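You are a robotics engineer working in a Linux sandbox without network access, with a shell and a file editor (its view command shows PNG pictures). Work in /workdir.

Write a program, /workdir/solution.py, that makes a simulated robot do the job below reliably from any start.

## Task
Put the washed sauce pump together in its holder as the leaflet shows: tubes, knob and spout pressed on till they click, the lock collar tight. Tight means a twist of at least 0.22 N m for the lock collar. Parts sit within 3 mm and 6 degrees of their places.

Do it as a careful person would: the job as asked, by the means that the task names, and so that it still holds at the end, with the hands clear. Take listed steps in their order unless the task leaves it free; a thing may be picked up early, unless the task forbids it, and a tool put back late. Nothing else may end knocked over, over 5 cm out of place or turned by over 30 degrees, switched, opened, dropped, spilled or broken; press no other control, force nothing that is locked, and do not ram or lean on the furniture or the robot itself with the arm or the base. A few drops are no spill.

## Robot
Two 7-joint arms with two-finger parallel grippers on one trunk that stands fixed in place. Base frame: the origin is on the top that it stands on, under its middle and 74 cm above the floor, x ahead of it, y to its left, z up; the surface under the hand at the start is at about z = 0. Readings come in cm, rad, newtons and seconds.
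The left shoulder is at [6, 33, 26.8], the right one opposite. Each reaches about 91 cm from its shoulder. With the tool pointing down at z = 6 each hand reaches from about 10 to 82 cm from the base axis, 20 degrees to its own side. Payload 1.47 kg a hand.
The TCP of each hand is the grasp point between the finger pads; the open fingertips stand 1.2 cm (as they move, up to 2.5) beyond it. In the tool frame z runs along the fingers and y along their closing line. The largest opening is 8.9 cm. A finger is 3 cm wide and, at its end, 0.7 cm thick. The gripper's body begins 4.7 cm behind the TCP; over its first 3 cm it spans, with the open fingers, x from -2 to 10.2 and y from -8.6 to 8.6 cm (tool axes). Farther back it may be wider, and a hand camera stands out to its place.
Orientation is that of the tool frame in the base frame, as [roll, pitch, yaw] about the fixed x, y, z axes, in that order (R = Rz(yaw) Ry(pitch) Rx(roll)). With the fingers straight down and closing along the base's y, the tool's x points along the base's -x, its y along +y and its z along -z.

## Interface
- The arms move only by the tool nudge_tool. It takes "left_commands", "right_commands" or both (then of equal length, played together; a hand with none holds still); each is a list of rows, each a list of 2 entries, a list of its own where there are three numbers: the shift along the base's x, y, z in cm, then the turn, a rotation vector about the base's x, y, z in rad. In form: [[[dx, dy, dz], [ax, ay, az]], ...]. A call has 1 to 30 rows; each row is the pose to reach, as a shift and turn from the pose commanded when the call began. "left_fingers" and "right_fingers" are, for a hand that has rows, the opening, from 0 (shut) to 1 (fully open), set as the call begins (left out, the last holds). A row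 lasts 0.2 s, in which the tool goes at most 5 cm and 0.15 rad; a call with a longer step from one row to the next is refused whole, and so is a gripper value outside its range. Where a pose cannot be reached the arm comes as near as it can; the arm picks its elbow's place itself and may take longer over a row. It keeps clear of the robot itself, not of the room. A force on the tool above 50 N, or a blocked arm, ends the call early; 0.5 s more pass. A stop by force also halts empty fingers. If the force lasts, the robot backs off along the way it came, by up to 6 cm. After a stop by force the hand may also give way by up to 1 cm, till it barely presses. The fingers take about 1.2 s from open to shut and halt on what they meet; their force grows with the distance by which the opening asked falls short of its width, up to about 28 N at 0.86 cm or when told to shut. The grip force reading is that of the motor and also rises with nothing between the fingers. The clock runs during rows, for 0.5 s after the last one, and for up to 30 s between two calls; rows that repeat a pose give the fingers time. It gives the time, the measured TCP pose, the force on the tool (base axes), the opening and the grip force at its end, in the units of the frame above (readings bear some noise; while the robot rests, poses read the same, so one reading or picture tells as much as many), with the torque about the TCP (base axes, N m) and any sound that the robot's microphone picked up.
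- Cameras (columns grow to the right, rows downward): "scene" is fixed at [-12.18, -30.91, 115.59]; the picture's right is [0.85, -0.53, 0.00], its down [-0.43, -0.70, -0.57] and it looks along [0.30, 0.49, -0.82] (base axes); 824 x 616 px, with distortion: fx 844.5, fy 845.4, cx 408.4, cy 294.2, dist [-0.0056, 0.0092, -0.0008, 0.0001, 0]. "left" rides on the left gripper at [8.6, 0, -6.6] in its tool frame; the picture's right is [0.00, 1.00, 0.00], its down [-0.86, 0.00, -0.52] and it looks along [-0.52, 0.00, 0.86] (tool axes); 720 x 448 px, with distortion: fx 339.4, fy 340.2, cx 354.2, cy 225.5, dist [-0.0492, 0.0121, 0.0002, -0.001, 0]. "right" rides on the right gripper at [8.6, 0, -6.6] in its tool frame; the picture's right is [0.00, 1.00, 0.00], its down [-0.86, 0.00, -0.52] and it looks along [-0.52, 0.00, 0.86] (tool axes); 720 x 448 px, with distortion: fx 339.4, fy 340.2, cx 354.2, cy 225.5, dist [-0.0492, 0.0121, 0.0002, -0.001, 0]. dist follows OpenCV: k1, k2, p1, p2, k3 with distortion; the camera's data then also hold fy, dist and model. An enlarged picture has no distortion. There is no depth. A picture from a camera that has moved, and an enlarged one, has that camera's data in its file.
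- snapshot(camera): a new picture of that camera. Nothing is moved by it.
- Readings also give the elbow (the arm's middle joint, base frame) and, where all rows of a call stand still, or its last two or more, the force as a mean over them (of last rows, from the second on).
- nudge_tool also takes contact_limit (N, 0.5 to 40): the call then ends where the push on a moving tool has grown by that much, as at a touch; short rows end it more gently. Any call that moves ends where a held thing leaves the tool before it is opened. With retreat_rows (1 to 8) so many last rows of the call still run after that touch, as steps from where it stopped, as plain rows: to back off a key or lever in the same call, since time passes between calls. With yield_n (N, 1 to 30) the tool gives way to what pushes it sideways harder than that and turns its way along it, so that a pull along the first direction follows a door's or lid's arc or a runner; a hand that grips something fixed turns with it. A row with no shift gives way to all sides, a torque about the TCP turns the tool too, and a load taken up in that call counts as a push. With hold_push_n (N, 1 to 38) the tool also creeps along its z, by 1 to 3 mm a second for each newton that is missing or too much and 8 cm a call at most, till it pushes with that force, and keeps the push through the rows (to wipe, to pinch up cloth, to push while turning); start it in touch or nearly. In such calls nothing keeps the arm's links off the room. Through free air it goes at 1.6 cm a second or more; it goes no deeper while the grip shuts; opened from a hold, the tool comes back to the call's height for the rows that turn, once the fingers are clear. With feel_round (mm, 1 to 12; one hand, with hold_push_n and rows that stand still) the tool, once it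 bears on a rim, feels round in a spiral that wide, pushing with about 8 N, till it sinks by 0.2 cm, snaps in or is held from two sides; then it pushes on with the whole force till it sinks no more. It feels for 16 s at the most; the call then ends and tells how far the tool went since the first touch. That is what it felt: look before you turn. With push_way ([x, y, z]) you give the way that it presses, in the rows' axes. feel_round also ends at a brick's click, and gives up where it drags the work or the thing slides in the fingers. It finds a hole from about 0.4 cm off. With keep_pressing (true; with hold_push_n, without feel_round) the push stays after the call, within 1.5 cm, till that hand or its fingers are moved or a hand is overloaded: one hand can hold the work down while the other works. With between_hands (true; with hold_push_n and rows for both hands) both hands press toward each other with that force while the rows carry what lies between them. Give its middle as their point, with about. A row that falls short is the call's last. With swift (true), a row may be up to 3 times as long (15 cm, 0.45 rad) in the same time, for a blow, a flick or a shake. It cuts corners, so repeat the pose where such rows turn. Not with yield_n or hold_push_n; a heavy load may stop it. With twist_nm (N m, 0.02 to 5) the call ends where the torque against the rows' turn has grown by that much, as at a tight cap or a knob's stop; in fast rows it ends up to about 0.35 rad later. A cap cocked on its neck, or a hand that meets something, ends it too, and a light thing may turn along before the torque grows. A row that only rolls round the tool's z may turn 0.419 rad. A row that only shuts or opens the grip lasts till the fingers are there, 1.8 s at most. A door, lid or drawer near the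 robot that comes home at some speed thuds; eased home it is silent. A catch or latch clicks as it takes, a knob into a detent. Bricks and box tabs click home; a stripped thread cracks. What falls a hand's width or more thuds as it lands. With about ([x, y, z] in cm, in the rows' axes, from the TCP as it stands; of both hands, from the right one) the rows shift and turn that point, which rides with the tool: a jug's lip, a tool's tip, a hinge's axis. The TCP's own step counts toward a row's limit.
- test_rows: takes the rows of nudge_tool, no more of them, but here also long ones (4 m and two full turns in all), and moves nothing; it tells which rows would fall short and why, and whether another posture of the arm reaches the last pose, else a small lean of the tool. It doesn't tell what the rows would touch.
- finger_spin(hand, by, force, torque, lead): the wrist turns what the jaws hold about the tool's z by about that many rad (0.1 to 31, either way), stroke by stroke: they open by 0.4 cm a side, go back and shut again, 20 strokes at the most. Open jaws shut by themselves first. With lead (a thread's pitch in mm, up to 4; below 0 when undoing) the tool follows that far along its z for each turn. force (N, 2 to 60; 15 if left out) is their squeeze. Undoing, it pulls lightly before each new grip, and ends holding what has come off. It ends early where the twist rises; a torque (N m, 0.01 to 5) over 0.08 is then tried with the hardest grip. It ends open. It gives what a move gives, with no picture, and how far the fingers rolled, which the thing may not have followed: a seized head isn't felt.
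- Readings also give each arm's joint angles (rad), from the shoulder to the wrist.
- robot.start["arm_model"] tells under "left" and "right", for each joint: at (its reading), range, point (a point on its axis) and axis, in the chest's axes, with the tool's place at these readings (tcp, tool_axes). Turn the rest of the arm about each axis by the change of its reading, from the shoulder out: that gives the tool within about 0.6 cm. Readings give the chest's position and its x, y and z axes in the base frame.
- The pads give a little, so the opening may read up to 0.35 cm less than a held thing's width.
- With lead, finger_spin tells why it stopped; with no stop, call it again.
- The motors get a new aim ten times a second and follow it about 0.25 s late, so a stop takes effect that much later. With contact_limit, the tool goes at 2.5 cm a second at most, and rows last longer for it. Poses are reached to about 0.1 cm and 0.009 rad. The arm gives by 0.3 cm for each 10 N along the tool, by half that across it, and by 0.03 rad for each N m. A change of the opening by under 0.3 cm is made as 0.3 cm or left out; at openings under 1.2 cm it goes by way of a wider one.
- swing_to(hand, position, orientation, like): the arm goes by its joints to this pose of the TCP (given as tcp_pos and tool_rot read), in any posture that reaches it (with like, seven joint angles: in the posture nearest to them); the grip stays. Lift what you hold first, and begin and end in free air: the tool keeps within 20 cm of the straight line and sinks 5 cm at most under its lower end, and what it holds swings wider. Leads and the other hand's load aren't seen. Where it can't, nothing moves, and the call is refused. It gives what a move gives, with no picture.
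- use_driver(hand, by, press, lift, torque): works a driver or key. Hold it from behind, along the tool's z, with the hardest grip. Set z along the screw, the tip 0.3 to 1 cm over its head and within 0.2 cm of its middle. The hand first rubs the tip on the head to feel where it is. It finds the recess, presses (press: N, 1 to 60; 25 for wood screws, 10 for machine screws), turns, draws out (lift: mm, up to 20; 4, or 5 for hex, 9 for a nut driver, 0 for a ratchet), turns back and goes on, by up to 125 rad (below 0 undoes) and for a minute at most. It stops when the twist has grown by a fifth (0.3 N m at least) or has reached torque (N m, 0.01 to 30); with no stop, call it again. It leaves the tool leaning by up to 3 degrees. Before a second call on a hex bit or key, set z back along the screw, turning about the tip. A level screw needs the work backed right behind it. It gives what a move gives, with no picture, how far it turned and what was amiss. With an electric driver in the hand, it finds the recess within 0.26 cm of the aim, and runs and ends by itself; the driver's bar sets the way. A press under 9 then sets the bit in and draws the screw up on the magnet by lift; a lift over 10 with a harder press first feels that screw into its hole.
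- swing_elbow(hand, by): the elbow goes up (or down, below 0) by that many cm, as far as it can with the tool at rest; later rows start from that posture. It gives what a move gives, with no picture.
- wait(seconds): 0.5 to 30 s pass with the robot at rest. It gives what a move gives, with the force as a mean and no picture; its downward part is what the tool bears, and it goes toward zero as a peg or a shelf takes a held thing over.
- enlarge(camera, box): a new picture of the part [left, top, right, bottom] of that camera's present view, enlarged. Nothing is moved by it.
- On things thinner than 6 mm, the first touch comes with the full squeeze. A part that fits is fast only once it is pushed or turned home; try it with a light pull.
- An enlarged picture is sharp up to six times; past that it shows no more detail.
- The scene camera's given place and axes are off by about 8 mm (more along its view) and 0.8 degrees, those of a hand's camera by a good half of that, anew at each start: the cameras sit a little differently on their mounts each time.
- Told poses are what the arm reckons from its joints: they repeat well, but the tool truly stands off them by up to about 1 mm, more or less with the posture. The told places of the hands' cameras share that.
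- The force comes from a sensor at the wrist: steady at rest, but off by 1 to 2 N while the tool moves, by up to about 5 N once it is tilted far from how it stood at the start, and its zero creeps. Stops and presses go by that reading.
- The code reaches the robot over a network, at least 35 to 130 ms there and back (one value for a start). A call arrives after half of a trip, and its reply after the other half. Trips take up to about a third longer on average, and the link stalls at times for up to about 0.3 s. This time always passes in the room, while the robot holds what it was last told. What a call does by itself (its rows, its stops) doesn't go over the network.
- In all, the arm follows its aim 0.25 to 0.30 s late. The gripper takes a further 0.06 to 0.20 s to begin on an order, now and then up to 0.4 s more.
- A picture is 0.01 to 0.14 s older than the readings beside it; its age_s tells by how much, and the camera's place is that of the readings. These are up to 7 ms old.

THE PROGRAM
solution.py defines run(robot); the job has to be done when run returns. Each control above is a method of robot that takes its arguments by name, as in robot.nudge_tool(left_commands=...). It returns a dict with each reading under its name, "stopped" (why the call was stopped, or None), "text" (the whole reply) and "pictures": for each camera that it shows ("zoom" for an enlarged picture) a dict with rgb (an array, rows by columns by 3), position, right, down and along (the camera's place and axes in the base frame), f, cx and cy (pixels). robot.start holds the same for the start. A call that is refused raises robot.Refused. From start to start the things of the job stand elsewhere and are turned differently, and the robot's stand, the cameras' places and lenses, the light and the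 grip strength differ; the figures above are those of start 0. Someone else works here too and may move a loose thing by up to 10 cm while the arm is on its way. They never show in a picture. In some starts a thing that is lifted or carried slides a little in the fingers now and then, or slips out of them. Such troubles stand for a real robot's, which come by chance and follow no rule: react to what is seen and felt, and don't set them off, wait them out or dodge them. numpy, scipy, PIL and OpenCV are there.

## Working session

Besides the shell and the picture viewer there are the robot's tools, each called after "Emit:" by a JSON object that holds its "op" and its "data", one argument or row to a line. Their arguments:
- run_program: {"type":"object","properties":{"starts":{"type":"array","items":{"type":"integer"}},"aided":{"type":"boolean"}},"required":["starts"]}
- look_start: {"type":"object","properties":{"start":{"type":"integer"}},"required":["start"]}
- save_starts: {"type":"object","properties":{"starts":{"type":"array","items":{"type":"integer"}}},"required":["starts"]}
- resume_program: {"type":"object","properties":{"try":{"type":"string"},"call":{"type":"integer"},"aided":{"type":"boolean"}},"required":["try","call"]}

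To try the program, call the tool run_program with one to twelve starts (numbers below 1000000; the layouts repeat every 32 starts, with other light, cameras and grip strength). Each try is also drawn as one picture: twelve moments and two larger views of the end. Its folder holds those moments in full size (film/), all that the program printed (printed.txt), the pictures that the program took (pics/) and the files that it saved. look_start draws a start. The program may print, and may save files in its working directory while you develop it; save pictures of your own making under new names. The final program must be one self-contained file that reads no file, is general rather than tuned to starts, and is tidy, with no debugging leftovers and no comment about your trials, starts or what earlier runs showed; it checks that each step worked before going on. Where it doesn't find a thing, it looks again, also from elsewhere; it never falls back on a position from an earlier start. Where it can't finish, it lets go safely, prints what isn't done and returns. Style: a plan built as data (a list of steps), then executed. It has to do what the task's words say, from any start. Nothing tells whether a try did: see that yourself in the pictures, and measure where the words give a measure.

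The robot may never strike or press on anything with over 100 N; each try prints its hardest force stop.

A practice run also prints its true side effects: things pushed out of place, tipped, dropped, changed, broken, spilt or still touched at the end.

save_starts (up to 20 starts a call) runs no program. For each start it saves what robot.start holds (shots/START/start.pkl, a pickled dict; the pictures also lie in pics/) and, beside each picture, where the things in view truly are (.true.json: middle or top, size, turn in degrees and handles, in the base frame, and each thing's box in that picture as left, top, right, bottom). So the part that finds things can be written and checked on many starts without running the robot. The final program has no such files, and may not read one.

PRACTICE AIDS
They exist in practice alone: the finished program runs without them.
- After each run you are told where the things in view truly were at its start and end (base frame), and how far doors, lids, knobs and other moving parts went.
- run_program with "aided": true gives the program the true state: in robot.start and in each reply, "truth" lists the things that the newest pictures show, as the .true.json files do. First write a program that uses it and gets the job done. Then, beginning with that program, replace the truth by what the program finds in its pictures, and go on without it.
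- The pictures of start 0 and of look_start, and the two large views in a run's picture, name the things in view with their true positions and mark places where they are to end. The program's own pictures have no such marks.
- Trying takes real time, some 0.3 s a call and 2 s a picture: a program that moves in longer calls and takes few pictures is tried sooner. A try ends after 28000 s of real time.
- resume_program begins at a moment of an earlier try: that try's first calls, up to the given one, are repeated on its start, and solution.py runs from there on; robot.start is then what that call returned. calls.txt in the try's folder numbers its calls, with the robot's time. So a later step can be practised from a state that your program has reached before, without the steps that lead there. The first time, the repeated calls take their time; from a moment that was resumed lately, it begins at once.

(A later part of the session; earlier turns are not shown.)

```bash
cd /workdir && cat src/d_vision.py
```

```text
# ---------------------------------------------------------------- pictures

SLANTS = 8          # edges are sorted into so many directions
CELL = 4            # pixels to a cell of the maps of colours and of what is in the way


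def ramp(value, low, high):
    return np.clip((value - low) / (high - low), 0, 1)


def colour_maps(rgb):
    """For each colour, how well each pixel fits it (0 to 1), with the table taken as white."""
    image = cv2.resize(rgb, None, fx=0.5, fy=0.5, interpolation=cv2.INTER_AREA).astype(np.float32) + 4
    pale = image[-largest(-image) > 0.72 * largest(image)]
    pale = pale[pale[:, 1] >= np.percentile(pale[:, 1], 35)] if len(pale) else np.full((1, 3), 200)
    image /= np.median(pale, 0)
    light = largest(image)
    r, g, b = np.moveaxis(image, 2, 0) / (light + 0.08)
    maps = {"red": ramp(r - np.maximum(g, b), 0.15, 0.35), "green": ramp(g - np.maximum(r, b), 0.06, 0.2),
            "yellow": ramp(np.minimum(r, g) - b, 0.06, 0.16) * ramp(light, 0.45, 0.7),
            "blue": ramp(b - r, 0.17, 0.35)}
    maps["steel"] = 1 - np.maximum.reduce(list(maps.values()))
    maps.update({name: cv2.dilate(maps[name], np.ones((2, 2))) for name in ("red", "green", "yellow")})
    maps["black"] = maps["steel"] * ramp(light, 0.8, 0.6)
    return {name: (255 * fits).astype(np.uint8) for name, fits in maps.items()}


def edge_maps(image):
    """For each direction and then for any, the distance of each pixel from an edge of that direction, in quarter pixels."""
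    dx, dy = (cv2.Sobel(image, cv2.CV_16S, *order) for order in ((1, 0), (0, 1)))
    best = (dx.astype(np.float32) ** 2 + dy.astype(np.float32) ** 2).argmax(2)[..., None]
    dx, dy = (np.take_along_axis(d, best, 2)[..., 0] for d in (dx, dy))
    floor = max(3.5 * np.median(np.hypot(dx, dy)), 0.11 * np.median(image))
    edges = cv2.Canny(dx, dy, floor, 1.8 * floor, L2gradient=True) > 0
    slant = np.arctan2(dx, -dy) * SLANTS / np.pi
    maps = [~edges | (np.abs((slant - k + SLANTS / 2) % SLANTS - SLANTS / 2) > 0.85) for k in range(SLANTS)] + [~edges]
    return np.array([(4 * cv2.distanceTransform(m.astype(np.uint8), cv2.DIST_L2, 3).clip(0, 63)).astype(np.uint8)
                     for m in maps])


def camera_pose(picture):
    axes = Rotation.from_matrix(np.transpose([picture[name] for name in ("right", "down", "along")]))
    return pose(picture["position"], axes.as_matrix())


class View:
    """A picture, made ready for matching shapes to it; balls (x, y, z, radius) stand for the robot."""

    def __init__(self, picture, mount_error, balls):
        rgb = np.ascontiguousarray(picture["rgb"])
        self.size = np.array(rgb.shape[1::-1])
        self.f, self.centre = np.array([picture["f"], picture.get("fy", picture["f"])]), (picture["cx"], picture["cy"])
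        if picture.get("dist") is not None:
            K = np.array([[self.f[0], 0, self.centre[0]], [0, self.f[1], self.centre[1]], [0, 0, 1]])
            rgb = cv2.undistort(rgb, K, np.array(picture["dist"], float))
        self.told, self.mount_error = camera_pose(picture), mount_error
        self.balls, self.fingers, self.tool = balls, [], None
        self.image = cv2.GaussianBlur(rgb, (0, 0), 0.8)
        self.colours, self.edges = colour_maps(rgb), edge_maps(self.image)
        busy = cv2.blur((self.edges[SLANTS] < 4).astype(np.float32), (2 * round(self.f[0] / 90) + 1,) * 2)[::2, ::2]
        self.colours["coil"] = (self.colours["steel"] * ramp(busy, 0.1, 0.3)).astype(np.uint8)
        self.drawn, self.ranges = {}, None

    @property
    def camera(self):
        return self.told @ self.mount_error

    def pixels(self, points):
        """For points in the camera's frame, their pixels and whether they lie in the picture."""
        u, v = (points[..., k] / np.maximum(points[..., 2], 1) * float(self.f[k]) + float(self.centre[k]) for k in (0, 1))
        return u, v, (points[..., 2] > 1) & (u > 1) & (v > 1) & (u < self.size[0] - 3) & (v < self.size[1] - 3)

    def robot_ranges(self, rays, limit=np.inf):
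        """How many of their lengths rays from the camera go until they meet the robot."""
        eye, lengths = self.camera[:3, 3], np.linalg.norm(rays, axis=1)
        ways, radii = (self.balls[:, :3] - eye).astype(np.float32), self.balls[:, 3].astype(np.float32)
        along = unit(rays).astype(np.float32) @ ways.T
        hit = (along > 0) & (np.sum(ways ** 2, 1) - along ** 2 < radii ** 2)
        met = np.where(hit, along - radii / 2, np.inf).min(1, initial=np.inf) / lengths
        return np.min([met] + [thing.trace(eye, rays, limit) for thing in self.fingers], 0)

    def draw(self, things):
        """Notes how far off the robot and these things are in each cell of the picture."""
        v, u = np.mgrid[CELL / 2:self.size[1] + CELL / 2:CELL, CELL / 2:self.size[0] + CELL / 2:CELL]
        rays = np.c_[(np.c_[u.ravel(), v.ravel()] - self.centre) / self.f, np.ones(u.size)] @ self.camera[:3, :3].T
        drawn, self.drawn = self.drawn, {}
        for thing in (None, *things):
            key = thing and (thing.kind, thing.T.tobytes(), self.mount_error.tobytes())
            if key not in drawn:
                drawn[key] = (thing.trace(self.camera[:3, 3], rays) if thing else self.robot_ranges(rays)).astype(np.float16)
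            self.drawn[key] = drawn[key]
        self.ranges = np.min(list(self.drawn.values()), 0).astype(np.float32).reshape(u.shape)

    def sample(self, points):
        """For points in the camera's frame, their whole pixels and whether they can be seen."""
        u, v, seen = self.pixels(points)
        u, v = ((w + 0.5).astype(np.int32) * seen for w in (u, v))
        return u, v, seen & (points[..., 2] < self.ranges.take(v // CELL * self.ranges.shape[1] + u // CELL) + 0.4)

    def evidence(self, shape, poses, tolerance, count):
        """For poses of a shape: the sum and the weight of the votes of its edges, and of its colours."""
        relative = (inverse(self.camera) @ poses).astype(np.float32)
        R, origin = relative[:, :3, :3], relative[:, None, :3, 3]
        places, tangents, facing = shape.outline(-(origin @ R)[:, 0], count)
        places, tangents = apply(relative, places), tangents @ np.swapaxes(R, 1, 2)
        u, v, seen = self.sample(places)
        du, dv = (tangents[..., k] - places[..., k] / np.maximum(places[..., 2], 1) * tangents[..., 2] for k in (0, 1))
        slant = np.rint(np.arctan2(dv, du) * (SLANTS / np.pi)).astype(np.int32)
        width = 4 * np.hypot(1.2, tolerance * self.f[0] / np.maximum(origin[..., 2], 5), dtype=np.float32)
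        pixel, area = v * int(self.size[0]) + u, int(self.size.prod())
        along, across = (1 / (1 + (self.edges.take((slant + k & SLANTS - 1) * area + pixel) / width) ** 2)
                         for k in (0, SLANTS // 2))
        weight = (seen & facing) * np.minimum(np.abs(du) + np.abs(dv), 1)
        votes = [(weight * (along - 0.35 * across)).sum(1), weight.sum(1), 0, 0]
        for colour, points in shape.paints:
            u, v, seen = self.sample(apply(relative, points))
            votes[2] += (self.colours[colour][v // 2, u // 2] * seen).sum(1) / 255
            votes[3] += seen.sum(1)
        return np.array(np.broadcast_arrays(*votes))

    def outline(self, thing, others):
        """The places and tangents of those edge points of a thing that are in sight, in its own frame."""
        camera = self.camera
        eye = camera[:3, 3]
        places, tangents, seen = (found[0] for found in thing.shape.outline(local(thing.T, eye)[None]))
        rays = apply(thing.T, places) - eye
        seen &= self.pixels(rays @ camera[:3, :3])[2]
        seen &= np.abs(np.sum(unit(rays) * (tangents @ thing.T[:3, :3].T), 1)) < 0.95
        seen[seen] = self.robot_ranges(rays[seen], 1) > 1
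        for other in (thing, *others) if seen.any() else ():
            seen[seen] = other.trace(eye, rays[seen], 1) > 1
        return places[seen], tangents[seen]

    def offsets(self, places, tangents, span):
        """For edge points: the direction across the edge, how far off that way (within about span)
        the picture has an edge, how clear that is, and the size of a pixel there."""
        camera = self.camera
        across = unit(np.cross(places - camera[:3, 3], tangents))
        pixel = local(camera, places)[:, 2] / self.f[0]
        reach = np.hypot(span, 1.5 * pixel)
        marks = np.linspace(-2, 2, 1 + 2 * int(np.clip(np.mean(2.5 * reach / pixel), 5, 40)))
        lines = places[:, None] + (reach[:, None] * marks)[..., None] * across[:, None]
        profile = 0
        for along in (-0.07, 0, 0.07):
            u, v, _ = self.pixels(local(camera, lines + along * tangents[:, None]).astype(np.float32))
            profile += cv2.remap(self.image, u, v, cv2.INTER_LINEAR, borderMode=cv2.BORDER_REPLICATE) / 3
        slope = np.linalg.norm(np.gradient(profile, marks[1] - marks[0], axis=1), axis=2) * (pixel / reach)[:, None]
        left, middle, right = slope[:, :-2], slope[:, 1:-1], slope[:, 2:]
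        faint = (2.5 + 0.028 * profile[:, 1:-1, 1]) * max(1, 0.5 + 2.5 * span)
        clearness = (middle >= np.maximum(left, right)) * middle ** 2 / (middle ** 2 + faint ** 2)
        peak = np.arange(len(places)), (clearness * np.exp(-marks[1:-1] ** 2 / 2)).argmax(1)
        between = 0.5 * (left - right)[peak] / np.minimum((left - 2 * middle + right)[peak], -1e-6)
        offset = reach * (marks[1:-1][peak[1]] + between.clip(-0.5, 0.5) * (marks[1] - marks[0]))
        return across, offset, clearness[peak], pixel


def nudged(T, twist, about):
    return shifted(turned(T, twist[..., 3:], about), twist[..., :3])


def fit(thing, views, slack, span, others=(), axes=np.eye(3), pivot=None, mount_slack=0.0):
    """Moves a thing so that its edges lie on those of the pictures; gives the share of them that do.

    slack is how far it is expected to shift along and turn about the given axes.  With
    mount_slack the error of the camera's mount, which the views share, is fitted as well."""
    start, mount = thing.T, views[0].mount_error.copy()
    pivot = thing.middle if pivot is None else pivot
    scales, x = np.r_[slack, np.broadcast_to(mount_slack, 6)], np.zeros(12)
    spans = np.geomspace(span, 0.05, 3 + int(np.log2(span / 0.05)))
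    for span in spans:
        if span in spans[[0, -2]]:
            outlines = [(view, *view.outline(thing, others)) for view in views]
        rows = [np.zeros((0, 15))]
        for view, places, tangents in (outline for outline in outlines if len(outline[1])):
            places = apply(thing.T, places)
            across, offset, clearness, pixel = view.offsets(places, tangents @ thing.T[:3, :3].T, span)
            eye, R = view.camera[:3, 3], view.camera[:3, :3]
            rows.append(np.c_[across @ axes, np.cross(places - pivot, across) @ axes, -across @ R,
                              -np.cross(places - eye, across) @ R, offset, clearness, np.hypot(0.02, 0.5 * pixel)])
        rows = np.concatenate(rows)
        J, (offset, clearness, noise) = rows[:, :12] * scales, rows[:, 12:].T
        step = np.zeros(12)
        for _ in range(4):
            weight = 0.15 * clearness / noise ** 2 / (1 + ((offset - J @ step) / np.hypot(span / 2, noise)) ** 2) ** 2
            step = np.linalg.solve(J.T * weight @ J + np.eye(12), J.T * weight @ offset - x)
        x += step
        twists = (x * scales).reshape(4, 3)
        thing.T = nudged(start, (twists[:2] @ axes.T).ravel(), pivot)
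        views[0].mount_error[:] = mount @ pose(twists[2], rotation(twists[3]))
    return np.sum(clearness / (1 + ((offset - J @ step) / (2 * noise)) ** 4)) / (len(rows) + 5)


# ---------------------------------------------------------------- finding things

# The ways in which a part can lie on the table, as turns about its x and then about y (degrees).
RESTS = {
    "ball": ((0, 0),), "barrel": ((0, 0), (0, 87), (0, 180)), "tube": ((0, 0), (0, 93), (0, 180)),
    "spring": ((0, 0), (0, 90)), "plunger": ((0, 0), (0, 96)), "cover": ((0, 0),),
    "collar": ((0, 0), (0, 90), (0, 180)), "ring": ((0, 0), (0, 90)), "knob": ((0, 0), (0, 63), (0, 180)),
    "spout": ((0, 0), (90, 9), (-90, 9), (180, 4)),
}


def rests(kind):
    """The poses in which a part lies on the table, with the middle of its main solid over the origin."""
    shape = SHAPES[kind]
    axes = Rotation.from_euler("xy", RESTS[kind], degrees=True).as_matrix()
    core = (shape.solids[0].low + shape.solids[0].high) / 2
    return pose(-(axes @ core) * [1, 1, 0] - apply(pose(axes=axes), shape.skin(0.3))[..., 2].min(1)[:, None] * UP, axes)


def match(shape, poses, views, tolerance, count):
    """How well the pictures show a shape at each of these poses (0 to 1)."""
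    votes, middles = np.zeros((4, len(poses))), apply(poses, shape.middle[None])[:, 0]
    for view in views:
        u, v, _ = view.pixels(points := local(view.camera, middles))
        margin = 0.5 * shape.reach * view.f[0] / points[:, 2].clip(3)
        within = np.flatnonzero((points[:, 2] > 3) & (np.abs(np.c_[u, v] - view.size / 2)
                                                     < view.size / 2 + margin[:, None]).all(1))
        for chunk in np.array_split(within, 1 + len(within) * count // 30000) if len(within) else ():
            votes[:, chunk] += view.evidence(shape, poses[chunk], tolerance, count)
    doubt = 0.04 * np.sqrt(len(views))
    colour = votes[2] / (votes[3] + doubt * 16) if shape.paints else 1
    count = min(count, shape.edge_count)
    return votes[0] / (votes[1] + doubt * count) * (0.15 + 0.85 * colour ** 2)


def hints(colour, points, views):
    """For points, the share of the views that show that colour and an edge close by."""
    votes, seeing = np.zeros(len(points)), np.zeros(len(points))
    for view in views:
        u, v, seen = view.sample(seen_as := local(view.camera, points))
        width = view.f[0] / np.median(seen_as[seen, 2]) if seen.any() else 1
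        near = cv2.dilate(view.colours[colour], np.ones((int(0.5 * width) + 1,) * 2))[v // 2, u // 2] / 255
        votes += seen * near * (view.edges[SLANTS, v, u] < min(250, 4 * 1.7 * width))
        seeing += seen
    return votes / (seeing + 0.2)


def distinct(kind, poses, scores, count, apart):
    """The best poses that differ from each other."""
    ends = {"ball": [], "ring": [], "spring": [], "cover": [(4, 0, 0)], "spout": [(4, 0, 0), (0, 0, 0)]}
    marks = apply(poses, np.array([SHAPES[kind].middle, *ends.get(kind, [(0, 0, 0)])])).reshape(len(poses), -1)
    chosen, left = [], np.argsort(-scores)[:100 * count]
    while len(left) and len(chosen) < count:
        chosen.append(left[0])
        left = left[np.linalg.norm(marks[left] - marks[left[0]], axis=1) > apart]
    return poses[chosen]


def climb(kind, poses, rate, spread, freedom=np.ones(6)):
    """The few best poses that random steps, ever smaller, lead to from the best of these."""
    shape = SHAPES[kind]
    poses = distinct(kind, poses, rate(poses, 0.8 * spread, 36), 70, 2 * spread)
    freedom = freedom / np.repeat([1, max(0.8 * shape.reach, 2.5)], 3)
    for keep in (50, 36, 24, 16, 10, 7, 5, 4):
        twists = RANDOM.normal(size=(len(poses), 36, 6)) * RANDOM.uniform(0.2, 1.2, (len(poses), 36, 1))
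        twists[:, 0] = 0
        tries = nudged(poses[:, None], spread * freedom * twists, apply(poses, shape.middle[None]))
        scores = rate(tries.reshape(-1, 4, 4), 0.7 * spread, 110).reshape(len(poses), -1)
        poses = distinct(kind, tries[np.arange(len(poses)), scores.argmax(1)], scores.max(1), keep, 0.8)
        spread *= 0.78
    return poses


def place_fixture(kind, views, middles, yaws, spread):
    """The likeliest pose of a thing that stands flat on the table, from these first guesses."""
    def rate(poses, tolerance, count):
        return match(SHAPES[kind], poses, views, tolerance, 2 * count)

    guesses = pose(middles[:, None], spin(yaws)).reshape(-1, 4, 4) @ pose(-SHAPES[kind].middle * [1, 1, 0])
    poses = climb(kind, guesses, rate, spread, np.array([1, 1, 0, 0, 0, 1]))
    return Thing(kind, poses[0]), rate(poses[:1], 0.3 * spread, 200)[0]


def first_guesses(kind, views, region, reliefs):
    """Poses of a part, lying in each of its ways, wherever in the region the pictures hint at it."""
    shape, guesses = SHAPES[kind], []
    core = (shape.solids[0].low + shape.solids[0].high) / 2
    spots = region(np.clip(0.2 * shape.reach, 0.45, 1.0))
    tops = [relief.top(spots, 0.8).clip(None, 3)[:, None] for relief in reliefs]
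    places = np.r_[spots + tops[0] * UP, (spots + tops[1] * UP)[(tops[1] > tops[0] + 0.3)[:, 0]]]
    for rest in rests(kind):
        likely = places[hints(shape.solids[0].colour, places + apply(rest, core[None]), views) > 0.5]
        turns = spin(ROUND if kind in ("cover", "spout") or 0.1 < lean(rest) < 3 else ROUND[:1])
        level = (pose(likely[:, None], turns) @ rest).reshape(-1, 4, 4)
        leaning = level[RANDOM.integers(len(level), size=min(8 * len(level), 6000))] if len(level) else level
        twists = RANDOM.normal((0, 0, 0.3, 0, 0, 0), (0.3, 0.3, 0.4, 0.35, 0.35, 0.1), (len(leaning), 6))
        guesses += [level, nudged(leaning, twists, apply(leaning, core[None])[:, 0])]
    return np.concatenate(guesses)


def search(kind, views, region, fixed, others):
    """The likeliest place of a part in a region, and a score for it (0 to 1).

    fixed are the things that it may lie on but not under, others the rest of the known things."""
    shape, ground, everything = SHAPES[kind], Relief(fixed), Relief(fixed + others)
    hull = scatter(shape.skin(0.3), 40)
    inner = shape.middle + 0.8 * (hull - shape.middle)
    for view in views:
        view.draw(fixed + others)

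    def rate(poses, tolerance, count):
        scores = match(shape, poses, views, tolerance, count)
        best = np.argsort(-scores)[:6000]
        points, middles = apply(poses[best], hull), apply(poses[best], shape.middle[None])[:, 0]
        sunk, afloat = -ground.gap(points, 0.1) - 0.2 - tolerance, everything.gap(points, 0.4) - 0.2
        faults = 0.06 * sunk.clip(0, 5) + 0.04 * afloat.clip(0)
        for other in others:
            apart = np.linalg.norm(middles - other.middle, axis=1)
            near = np.flatnonzero(apart < shape.reach + other.shape.reach)
            inside = other.shape.depth(local(other.T, apply(poses[best[near]], inner))) > -0.1
            faults[near] += 0.5 * inside.mean(1) + (apart[near] < 0.9) * (other.kind == kind)
        rated = np.full(len(poses), -9.0)
        rated[best] = scores[best] - faults
        return rated

    guesses = first_guesses(kind, views, region, (ground, everything))
    if not len(guesses):
        return None, 0
    poses = climb(kind, guesses, rate, np.clip(0.15 * shape.reach, 0.45, 0.75))
    scores = rate(poses, 0.07, 300)
    things = [Thing(kind, T) for T in poses[scores >= scores.max() - 0.12]]
    qualities = np.array([refine(thing, views, everything, fixed + others) for thing in things])
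    scores = (rate(np.array([thing.T for thing in things]), 0.06, 400) + qualities) / 2
    return things[scores.argmax()], scores.max()


def refine(thing, views, relief, others, span=0.2):
    """Fits a lying part to the pictures: flat on the table or the rack if it fits so as well as in any other way."""
    free, turn = Thing(thing.kind, thing.T), 0.25 / max(thing.shape.reach, 2.5)
    best = fit(free, views, [span, span, 0.2, turn, turn, turn], span, others)
    if thing.kind == "ball":
        free.T = pose(free.middle - free.shape.middle)
    thing.T, ways = free.T, rests(thing.kind)
    up = free.T[2, :3]
    if thing.kind in ("cover", "spout"):
        ups = ways[:, 2, :3]
    else:
        ups = ways[:, 2, :3] @ spin(azimuth(-up)).T
    nearest = ups[np.argmax(ups @ up)]
    level = turned(free.T, tipping(free.T[:3, :3] @ nearest, UP), free.middle)
    lowest = apply(level, thing.shape.skin(0.3))[:, 2].min()
    floor = min((0, RACK), key=lambda z: abs(z - lowest))
    if abs(lowest - floor) < 0.45 and nearest @ up > 0.98:
        flat = Thing(thing.kind, shifted(level, (floor - lowest) * UP))
        quality = fit(flat, views, [span, span, 0, 0, 0, turn], span, others)
        if quality > best - 0.05 and abs(relief.gap(flat.points(0.3), 0.1)) < 0.9:
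            thing.T, best = flat.T, quality
    return best
```

```bash
cd /workdir && cat src/e_scene.py src/f_handling.py
```

```text
# ---------------------------------------------------------------- what stands where

# Where each part's lower end lies in the finished pump, in the foot's frame.
SEATS = {"ball 1": (*BIG, 2.65), "ball 2": (*SMALL, 2.65), "barrel": (*BIG, 2.6), "tube": (*SMALL, 2.6),
         "spring": (*BIG, 4.1), "plunger": (*BIG, 8.6), "cover": (0, 0, 10.5), "collar": (*BIG, 11.4),
         "ring 1": (*BIG, 13.1), "ring 2": (*BIG, 14.3), "knob": (*BIG, 17.45), "spout": (*SMALL, 13.25)}
# The order in which parts are looked for, and the least score at which each counts as found.
WANTED = {"cover": 0.42, "knob": 0.4, "spout": 0.42, "plunger": 0.36, "barrel": 0.42, "tube": 0.42,
          "ring 1": 0.3, "ring 2": 0.3, "ball 1": 0.35, "ball 2": 0.35, "collar": 0.45, "spring": 0.45}
# Where the hand stops to look over the table: x, y and yaw (degrees) in the station's frame.
SURVEY = ((16, 28, 180), (-5.4, 20, 180), (-5.4, 0, 180), (-5.4, -20, 180), (16, -28, 180), (3, -10, -90),
          (13.4, -20, 0), (-7, -20, 0), (13.4, 0, 0), (-7, 20, 0), (13.4, 20, 0), (3, 18, 90))
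SURVEY_HEIGHT = 31.0
TABLE = ((-36, -39.5), (34, 38.5))          # the corners of this job's part of the table
LEAFLET_RANGE = ((25, -18), (36, 8))        # where the leaflet's middle may stand
TUBE_PEG = (14.5, 16, RACK)
MOUNT_SLACK = (0.4, 0.4, 0.8, 0.01, 0.01, 0.01)


def kind_of(name):
    return name.split()[0]


def grid(low, high, spacing):
    return np.stack(np.meshgrid(*(steps(a, b, spacing) for a, b in zip(low, high)), 0.0), -1).reshape(-1, 3)


class Scene:
    """What is known of the things on the table, and the looking that keeps it so."""

    def __init__(self, rig):
        self.rig, self.arm = rig, rig.left
        self.mount = inverse(self.arm.tool) @ camera_pose(rig.readings["pictures"]["left"])
        self.mount_error = np.eye(4)
        self.station = self.foot = None
        self.leaflets = []
        self.parts, self.built, self.last_seen = {}, set(), {}

    # -- things

    def fixtures(self):
        return [self.station, self.foot, Thing("neighbour", self.station.T), Thing("mast", pose()), *self.leaflets]

    def things(self, without=None):
        return self.fixtures() + [part for part in self.parts.values() if part is not without]

    def loose(self):
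        return [name for name in self.parts if name not in self.built]

    def seat(self, name):
        return self.foot.T @ pose(SEATS[name], spin(-np.pi / 2))

    def finished_pump(self):
        return [Thing(kind_of(name), self.seat(name)) for name in SEATS]

    def lying_on(self, part):
        """The names of the loose parts that lie over this one."""
        own, found = Relief([part]), []
        for name in self.loose():
            other = self.parts[name]
            if other is not part and np.linalg.norm(other.middle - part.middle) < other.shape.reach + part.shape.reach:
                points = other.points(0.3)
                heights = own.top(points, 0.1)
                if np.sum(heights > 0) > 3 and np.mean((points[:, 2] - heights)[heights > 0]) > 0:
                    found.append(name)
        return found

    def lose(self, name):
        self.last_seen[name] = self.parts.pop(name).middle

    # -- pictures

    def view(self, picture, own=True):
        """A picture of the working hand's camera, or of another, with the robot as it stands."""
        arms = [np.c_[arm.balls(arm.joints[None])[0], arm.radii][(arm.link < 6) | (arm is not self.arm) | (not own)]
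                for arm in (self.rig.left, self.rig.right)]
        view = View(picture, self.mount_error if own else np.eye(4), np.concatenate(arms + [POLE_BALLS]))
        if own:
            view.tool = view.told @ inverse(self.mount)
            view.fingers = [Thing(finger_shape(round(self.arm.width, 1)), view.tool)]
        return view

    def picture(self, *things, margin=1.2):
        """A new picture of the hand's camera, enlarged round the given points if there are any."""
        self.rig.call("wait", seconds=0.5)
        lens = self.rig.first_pictures["left"]
        if things:
            points = local(self.arm.tool @ self.mount @ self.mount_error, np.concatenate(things))
            depth, size = points[:, 2:].clip(3), np.array(lens["rgb"].shape[1::-1]) - 1
            pixels = lens["f"] * points[:, :2] / depth + (lens["cx"], lens["cy"])
            low = (pixels - lens["f"] * margin / depth).min(0).clip(0, size)
            high = (pixels + lens["f"] * margin / depth).max(0).clip(0, size)
            half = size / 2 * max(((high - low) / size).max(), 0.25)
            middle = ((low + high) / 2).clip(half, size - half)
            if half[0] < 0.45 * size[0]:
                box = np.r_[middle - half, middle + half].round().astype(int).tolist()
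                return self.view(self.rig.call("enlarge", camera="left", box=box)["pictures"]["zoom"])
        return self.view(self.rig.call("snapshot", camera="left")["pictures"]["left"])

    def tour(self, stops):
        """Pictures from those of the survey's stops that the hand can reach."""
        arm, relief, views = self.arm, Relief(self.things()), []
        for x, y, yaw in stops:
            k = arm.polar(self.station.T @ pose((x, y, SURVEY_HEIGHT), downward(np.radians(yaw)))[None])
            k[:, [0, 3]] = k[:, [0, 3]].clip([29, -2.7], [62, 2.7])
            if arm.go(arm.from_polar(k)[0], relief, floor=SURVEY_HEIGHT - 4):
                views.append(self.picture())
        return views

    # -- finding the fixtures

    def place_station(self, views, middles, yaws):
        for view in views:
            view.draw([])
        plates, score = place_fixture("plates", views, middles, yaws, 1.6)
        self.station, self.foot = Thing("station", plates.T), Thing("foot", plates.T)
        return score

    def find_station(self):
        """Finds the blue holder and rack roughly, in pictures taken from where the robot stands."""
        pictures = [self.rig.call("snapshot", camera=name)["pictures"][name] for name in ("scene", "left", "right")]
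        score = self.place_station([self.view(picture, own=False) for picture in pictures],
                                   grid((10, -40), (60, 70), 2.0), ROUND)
        (x0, y0), (x1, y1) = LEAFLET_RANGE
        self.leaflets = [Thing("leaflet", self.station.T @ pose((x - SHAPES["leaflet"].middle[0], y, 0)))
                         for x in (x0 + 3, x1 - 3) for y in (y0, y1)]
        return score > 0.12

    def calibrate(self, views):
        """Fits the station, the error of the camera's mount and the leaflet to the pictures of a survey."""
        first = Thing("plates", self.station.T)
        self.place_station(views, first.middle * [1, 1, 0] + grid((-4, -4), (4, 4), 1.0),
                           azimuth(first.T[:3, 0]) + steps(-0.15, 0.15, 0.05))
        fits = []
        for depth in (0, 1.2, -1.2):
            self.mount_error[:] = pose((0, 0, depth))
            plates = Thing("plates", self.station.T)
            for span in (2.0, 0.6):
                quality = fit(plates, views, [1, 1, 0, 0, 0, 0.05], span, mount_slack=MOUNT_SLACK)
            fits.append((quality, plates.T, self.mount_error.copy()))
            if quality > 0.7:
                break
        quality, self.station.T, self.mount_error[:] = max(fits, key=lambda found: found[0])
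        self.foot.T = self.station.T
        for view in views:
            view.draw([self.station])
        leaflet, score = place_fixture("leaflet", views, apply(self.station.T, grid(*LEAFLET_RANGE, 0.8)),
                                       azimuth(self.station.T[:3, 0]) + steps(-0.16, 0.16, 0.03), 0.7)
        if score > 0.2:
            self.leaflets = [leaflet]
        return quality > 0.5

    # -- finding the parts

    def spots(self, spacing, around=None, radius=np.inf):
        """Points of the table where a part may lie."""
        spots = apply(self.station.T, grid(*TABLE, spacing))
        near = np.linalg.norm((spots - (0 if around is None else around))[:, :2], axis=1) < radius
        return spots[near & (spots[:, 0] > -7) & (Relief(self.fixtures() + self.bases()).top(spots, 0.1) < 5)]

    def bases(self):
        return [Thing("base", pose(arm.shoulder * [1, 1, 0])) for arm in (self.rig.left, self.rig.right)]

    def shown(self, part, views, others):
        """How well the pictures show a part where it is taken to be (0 to 1), and how much of it is in sight."""
        sight = sum(len(view.outline(part, others)[0]) for view in views) / part.shape.edge_count
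        for view in views:
            view.draw(others)
        quality = fit(Thing(part.kind, part.T), views, np.zeros(6), 0.05, others)
        return (quality + match(part.shape, part.T[None], views, 0.06, 400)[0]) / 2, sight

    def find(self, names, views, around=None, radius=np.inf):
        """Looks for these parts in the pictures."""
        for name in sorted(names, key=list(WANTED).index):
            fixed = self.fixtures() + self.bases() + [self.parts[built] for built in self.built if built != "cover"]
            others = [part for part in self.parts.values() if part not in fixed]
            part, score = search(kind_of(name), views, lambda spacing: self.spots(spacing, around, radius), fixed, others)
            self.note("find", name, part, score)
            if score > WANTED[name]:
                self.parts[name] = part

    def take_stock(self, views):
        """Looks for the tube on its peg and for all the parts in the pictures of a survey."""
        tube = Thing("tube", self.station.T @ pose(TUBE_PEG))
        if fit(tube, views, [0.2, 0.2, 0, 0.02, 0.02, 0], 0.2, self.fixtures()) > 0.45:
            self.parts["tube"] = tube
        self.find([name for name in WANTED if name not in self.parts], views)

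    def note(self, *what):
        pass


# ---------------------------------------------------------------- taking and setting down

@dataclass
class Grip:
    """How a part is held: its width there, the point at the fingertips when it is built in,
    and the points that may lie between the pads when it is only moved."""
    width: float
    fitting: tuple
    anchors: tuple


GRIPS = {
    "ball": Grip(1.3, (0, 0.25), ((0, 0.65),)),
    "barrel": Grip(3.6, (0, 8.0), ((0, 9.2), (0, 5.0), (0, 4.0))),
    "tube": Grip(1.6, (0, 8.0), ((0, 9.8), (0, 5.0))),
    "spring": Grip(2.5, (0, 3.2), ((0, 3.3), (0, 2.25))),
    "plunger": Grip(1.0, (0, 7.2), ((0, 7.5), (0, 5.5), (0, 4.0))),
    "cover": Grip(5.6, (2, 0.2), ((0, 0.6), (2, 0.6), (-2, 0.6), (4, 0.6), (-4, 0.6))),
    "collar": Grip(4.7, (0, 0.5), ((0, 1.1),)),
    "ring": Grip(2.6, (0, 0.25), ((0, 0.8),)),
    "knob": Grip(3.8, (0, 1.1), ((0, 2.0),)),
    "spout": Grip(2.8, (0, 0.9), ((0, 2.0),)),
}
# Where on the pad an anchor may lie (across, back from the tip), and what that costs.
PAD_SPOTS = ((0, 1.2, 0), (0, 0.7, 0.2), (0, 0.4, 0.4), (0.7, 0.7, 0.6), (-0.7, 0.7, 0.6), (0.8, 0.4, 1.0),
             (-0.8, 0.4, 1.0), (1.2, 0.3, 2.0), (-1.2, 0.3, 2.0))
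# How far each finger opens, the margin round the gripper, and what that costs.
CLEARANCES = ((1.0, 1.2, 0), (0.9, 0.6, 0.4), (0.6, 0.4, 1.0), (0.35, 0.2, 2.5))
STEEPEST = np.radians(64)


def grasp_table(kind, fitting):
    """Tool poses in a part's frame and their costs."""
    grip, reach = GRIPS[kind], tip(GRIPS[kind].width)
    if fitting:
        yaws = ROUND[:1] if kind in ("cover", "spout") else ROUND
        return pose((grip.fitting[0], 0, grip.fitting[1] + reach), downward(yaws)), 0 * yaws
    yaws = ROUND[::12] if kind == "cover" else ROUND
    axes = (downward(yaws)[:, None] @ rotation(np.outer(ROUND, [0, 1, 0]))).reshape(-1, 3, 3)
    ways = list(itertools.product(enumerate(grip.anchors), PAD_SPOTS))
    return (np.concatenate([pose((x, 0, z) - axes @ (across, 0, reach - back), axes)
                            for (_, (x, z)), (across, back, _) in ways]),
            np.repeat([0.1 * rank + cost for (rank, _), (*_, cost) in ways], len(axes)))


def levelled(part):
    """The pose of a round part spun about its own axis so that its y axis is level."""
    if part.kind == "ball":
        return pose(part.middle - part.shape.middle)
    if part.kind in ("cover", "spout"):
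        return part.T
    axis = part.T[:3, 2]
    return pose(part.T[:3, 3], rotation(tipping(UP, axis)) @ spin(azimuth(axis) if lean(part.T) > 0.4 else 0.0))


class Handler:
    """Takes parts up and sets them down."""

    def __init__(self, scene):
        self.scene, self.rig = scene, scene.rig

    def clear_grasps(self, part, fitting, obstacles):
        """The grasps that the gripper has room for: cost, opening and tool pose in the part's frame."""
        part.T = levelled(part)
        grasps, costs = grasp_table(part.kind, fitting)
        tools, width = part.T @ grasps, GRIPS[part.kind].width
        tilt = np.pi - lean(tools)
        lowest = apply(tools, np.array([(x, y * width / 2, tip(width)) for x in (-1.6, 1.6) for y in (-1, 1)]))
        keep = np.flatnonzero((tilt < (0.45 if fitting else STEEPEST)) & (lowest[..., 2].min(1) > 0.14)
                              & (np.abs(tools[:, 2, 1]) < 0.4))
        shut, own, others = Hand(width), Relief([part]), Relief(obstacles)
        keep = keep[shut.clears(others, tools[keep], 0.1)]
        keep = keep[part.shape.depth(apply(grasps[keep], shut.fingers)).max(1, initial=0) < 0.07]
        costs = costs + 1.5 * tilt + 6 * np.abs(tools[:, 2, 1])
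        found = []
        for gap, margin, cost in CLEARANCES:
            hand = Hand(width + 2 * gap)
            fits = hand.clears(others, tools[keep], margin)
            fits[fits] = hand.clears(own, tools[keep[fits]], 0.2)
            found += [(costs[k] + cost, width + 2 * gap, grasps[k]) for k in keep[fits]]
            keep = keep[~fits]
        return sorted(found, key=lambda grasp: grasp[0])

    def reachable(self, arm, options, tools, relief):
        """Those of the options (cost first) whose tool pose the arm reaches, the cheapest first."""
        for first in range(0, len(options), 120):
            costs = arm.approaches(np.array(tools[first:first + 120]), relief)[0]
            yield from sorted(((option[0] + 0.5 * cost, *option[1:])
                               for option, cost in zip(options[first:], costs) if cost < np.inf), key=lambda o: o[0])

    def grasps(self, arm, part, fitting, obstacles):
        options = self.clear_grasps(part, fitting, obstacles)
        if not fitting:
            options = [(cost + 1.5 * np.pi - 1.5 * lean(self.resting(part) @ grasp), opening, grasp)
                       for cost, opening, grasp in options if self.can_rest(part, grasp)]
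            options.sort(key=lambda option: option[0])
        return self.reachable(arm, options, [part.T @ option[2] for option in options], Relief(obstacles + [part]))

    def resting(self, part):
        """The pose in which to set a part down at the origin: upright, or on its side if it is upside down."""
        if lean(part.T) < 2.0:
            return pose()
        T = turned(part.T, unit(tipping(part.T[:3, 2], UP)) * (lean(part.T) - np.pi / 2), part.middle)
        return shifted(T, -part.middle * [1, 1, 0] - apply(T, part.shape.skin(0.5))[:, 2].min() * UP)

    def can_rest(self, part, grasp):
        tool, hand = self.resting(part) @ grasp, self.scene.shut_hand(part.kind)
        return (np.pi - lean(tool) < STEEPEST and apply(tool, hand.fingers)[:, 2].min() > 0.14
                and apply(tool, hand.body)[:, 2].min() > 0.8)

    def free_places(self, arm, part, grasp):
        """Poses for a part at free spots of the table, where the arm can set it down with this grasp."""
        things = self.scene.things(without=part) + self.scene.finished_pump()
        relief, resting = Relief(things), self.resting(part)
        grid = np.stack(np.meshgrid(np.arange(-17, 17, 1.5), np.arange(-35, 31, 1.5), 0.0), -1).reshape(-1, 3)
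        spots = apply(self.scene.station.T, grid) * [1, 1, 0]
        room = cKDTree(np.concatenate([thing.points(1.0)[:, :2] for thing in things])).query(spots[:, :2])[0]
        room -= np.linalg.norm(apply(resting, part.shape.skin(1.0) - part.shape.middle)[:, :2], axis=1).max()
        out = np.linalg.norm((spots - self.rig.left.shoulder)[:, :2], axis=1)
        costs = (0.5 * (6 - room).clip(0) + 0.3 * (np.abs(out - 39) - 13).clip(0)
                 + 0.15 * (15 - np.linalg.norm(grid, axis=1)).clip(0)
                 + 0.01 * np.linalg.norm(spots - part.middle, axis=1))
        chosen = []
        for k in np.argsort(costs):
            if room[k] > 1.8 and len(chosen) < 12 and all(np.linalg.norm(spots[k] - spots[j]) > 3.5 for j in chosen):
                chosen.append(k)
        centred = shifted(resting, -apply(resting, part.shape.middle[None])[0] * [1, 1, 0])
        places = np.concatenate([pose(spots[k], spin(ROUND[::2])) @ centred for k in chosen] + [np.zeros((0, 4, 4))])
        fits = Hand(GRIPS[part.kind].width + 1.6).clears(relief, places @ grasp, 0.8)
        options = [(cost, place) for cost, place in zip(np.repeat(costs[chosen], 12)[fits], places[fits])]
        return (place for _, place in self.reachable(arm, options, places[fits] @ grasp, relief))

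    def take(self, name, arm, fitting):
        """Takes a part up; False if this arm has no grasp for it."""
        scene = self.scene
        part, tries = scene.parts[name], 0
        relief = Relief(scene.things())
        for _, opening, grasp in self.grasps(arm, part, fitting, scene.things(without=part)):
            if not fitting and next(self.free_places(arm, part, grasp), None) is None:
                continue
            tool = part.T @ grasp
            lookout, above = self.lookout(tool, opening, relief), shifted(tool, 2.5 * UP)
            if abs(arm.width - opening) > 0.2:
                arm.fingers(opening)
            if arm.go(lookout, relief, then=[above, tool], floor=12.0):
                break
            tries += 1
            if tries == 6:
                return False
        else:
            return False
        scene.last_look(arm, name)
        tool = part.T @ grasp
        above = shifted(tool, 2.5 * UP)
        if not arm.move(above, contact_limit=4)["stopped"]:
            arm.settle(above)
            arm.run(list(pose(steps(above[:3, 3], tool[:3, 3], 0.4)[1:], tool[:3, :3])), contact_limit=4)
        if arm.tool[2, 3] > tool[2, 3] + 0.25:
            arm.move(shifted(arm.aim, 6 * UP))
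            raise Trouble(f"the fingers met something above the {name}")
        arm.fingers(0)
        if abs(arm.width - GRIPS[part.kind].width) > 0.3:
            width = arm.width
            arm.fingers(opening)
            arm.move(shifted(arm.aim, 6 * UP))
            raise Trouble(f"the fingers shut at {width:.1f} cm, not on the {name}")
        held = inverse(arm.tool) @ part.T
        held[:3, :3] = rotation([1, 0, 1] * turn_between(held, inverse(grasp))) @ held[:3, :3]
        held[1, 3] = inverse(grasp)[1, 3]
        arm.load = Thing(part.kind, held)
        del scene.parts[name]
        arm.travel(arm.line(arm.aim, shifted(arm.aim, 2.5 * UP)))
        return True

    def lookout(self, tool, opening, relief):
        """A pose drawn back from a grasp, from which the hand's camera sees the part."""
        hand, above = Hand(opening), shifted(tool, 2.5 * UP)
        for rise in (0, 2, 4, 6):
            lookout = shifted(above, rise * UP - 4 * tool[:3, 2])
            way = pose(np.linspace(above[:3, 3], lookout[:3, 3], 8)[1:], tool[:3, :3])
            if hand.clears(relief, way, 0.2).all():
                return lookout
        return shifted(tool, 6.5 * UP)

    def let_go(self, arm, name, gap=0.7):
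        """Opens the fingers and lifts them clear of the part."""
        part = Thing(arm.load.kind, arm.tool @ arm.load.T)
        arm.load = None
        arm.fingers(GRIPS[part.kind].width + 2 * gap)
        self.scene.parts[name] = part
        return part

    def set_down(self, name, arm):
        """Sets the part in the hand down on a free spot."""
        held = Thing(arm.load.kind, arm.tool @ arm.load.T)
        grasp, relief = inverse(arm.load.T), Relief(self.scene.things())
        for place in itertools.islice(self.free_places(arm, held, grasp), 6):
            tool = place @ grasp
            if arm.go(shifted(tool, 1.2 * UP), relief, then=[tool]):
                break
        else:
            raise Trouble(f"there is no free place for the {name}")
        arm.run([shifted(tool, z * UP) for z in steps(1.0, -0.6, 0.2)], contact_limit=2.5)
        arm.check_load()
        part = self.let_go(arm, name, 0.8)
        part.T = place
        relief = Relief(self.scene.things())
        arm.move(shifted(arm.aim, 2.5 * UP), self.lookout(arm.aim, arm.width, relief))
        self.scene.last_look(arm, name)

    def move_aside(self, name, waiting=()):
        """Moves a part to a free spot and stands it up there, first moving what lies in its way."""
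        scene = self.scene
        part = scene.parts[name]
        for arm in (self.rig.left, self.rig.right):
            if not scene.lying_on(part) and self.take(name, arm, False):
                return self.set_down(name, arm)
        loose = [other for other in scene.loose() if other != name and other not in waiting]
        loose.sort(key=lambda other: scene.distance(part, scene.parts[other]))
        blockers = scene.lying_on(part) or [other for other in loose[:2] if scene.distance(part, scene.parts[other]) < 6]
        if not blockers or blockers[0] in waiting:
            raise Trouble(f"no grasp was found for the {name}")
        return self.move_aside(blockers[0], (*waiting, name))

    def is_handy(self, name):
        """Whether a part can be taken as it is built in, even beside the finished pump."""
        scene = self.scene
        part = scene.parts[name]
        if scene.lying_on(part) or scene.crowds_the_foot(part):
            return False
        grasps = self.grasps(self.rig.left, part, True, scene.things(without=part) + scene.finished_pump())
        return next(grasps, (np.inf,))[0] < 2.6

    def make_handy(self, name):
        for _ in range(5):
            if self.is_handy(name):
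                return
            self.move_aside(name)
        raise Trouble(f"the {name} could not be laid ready")
```

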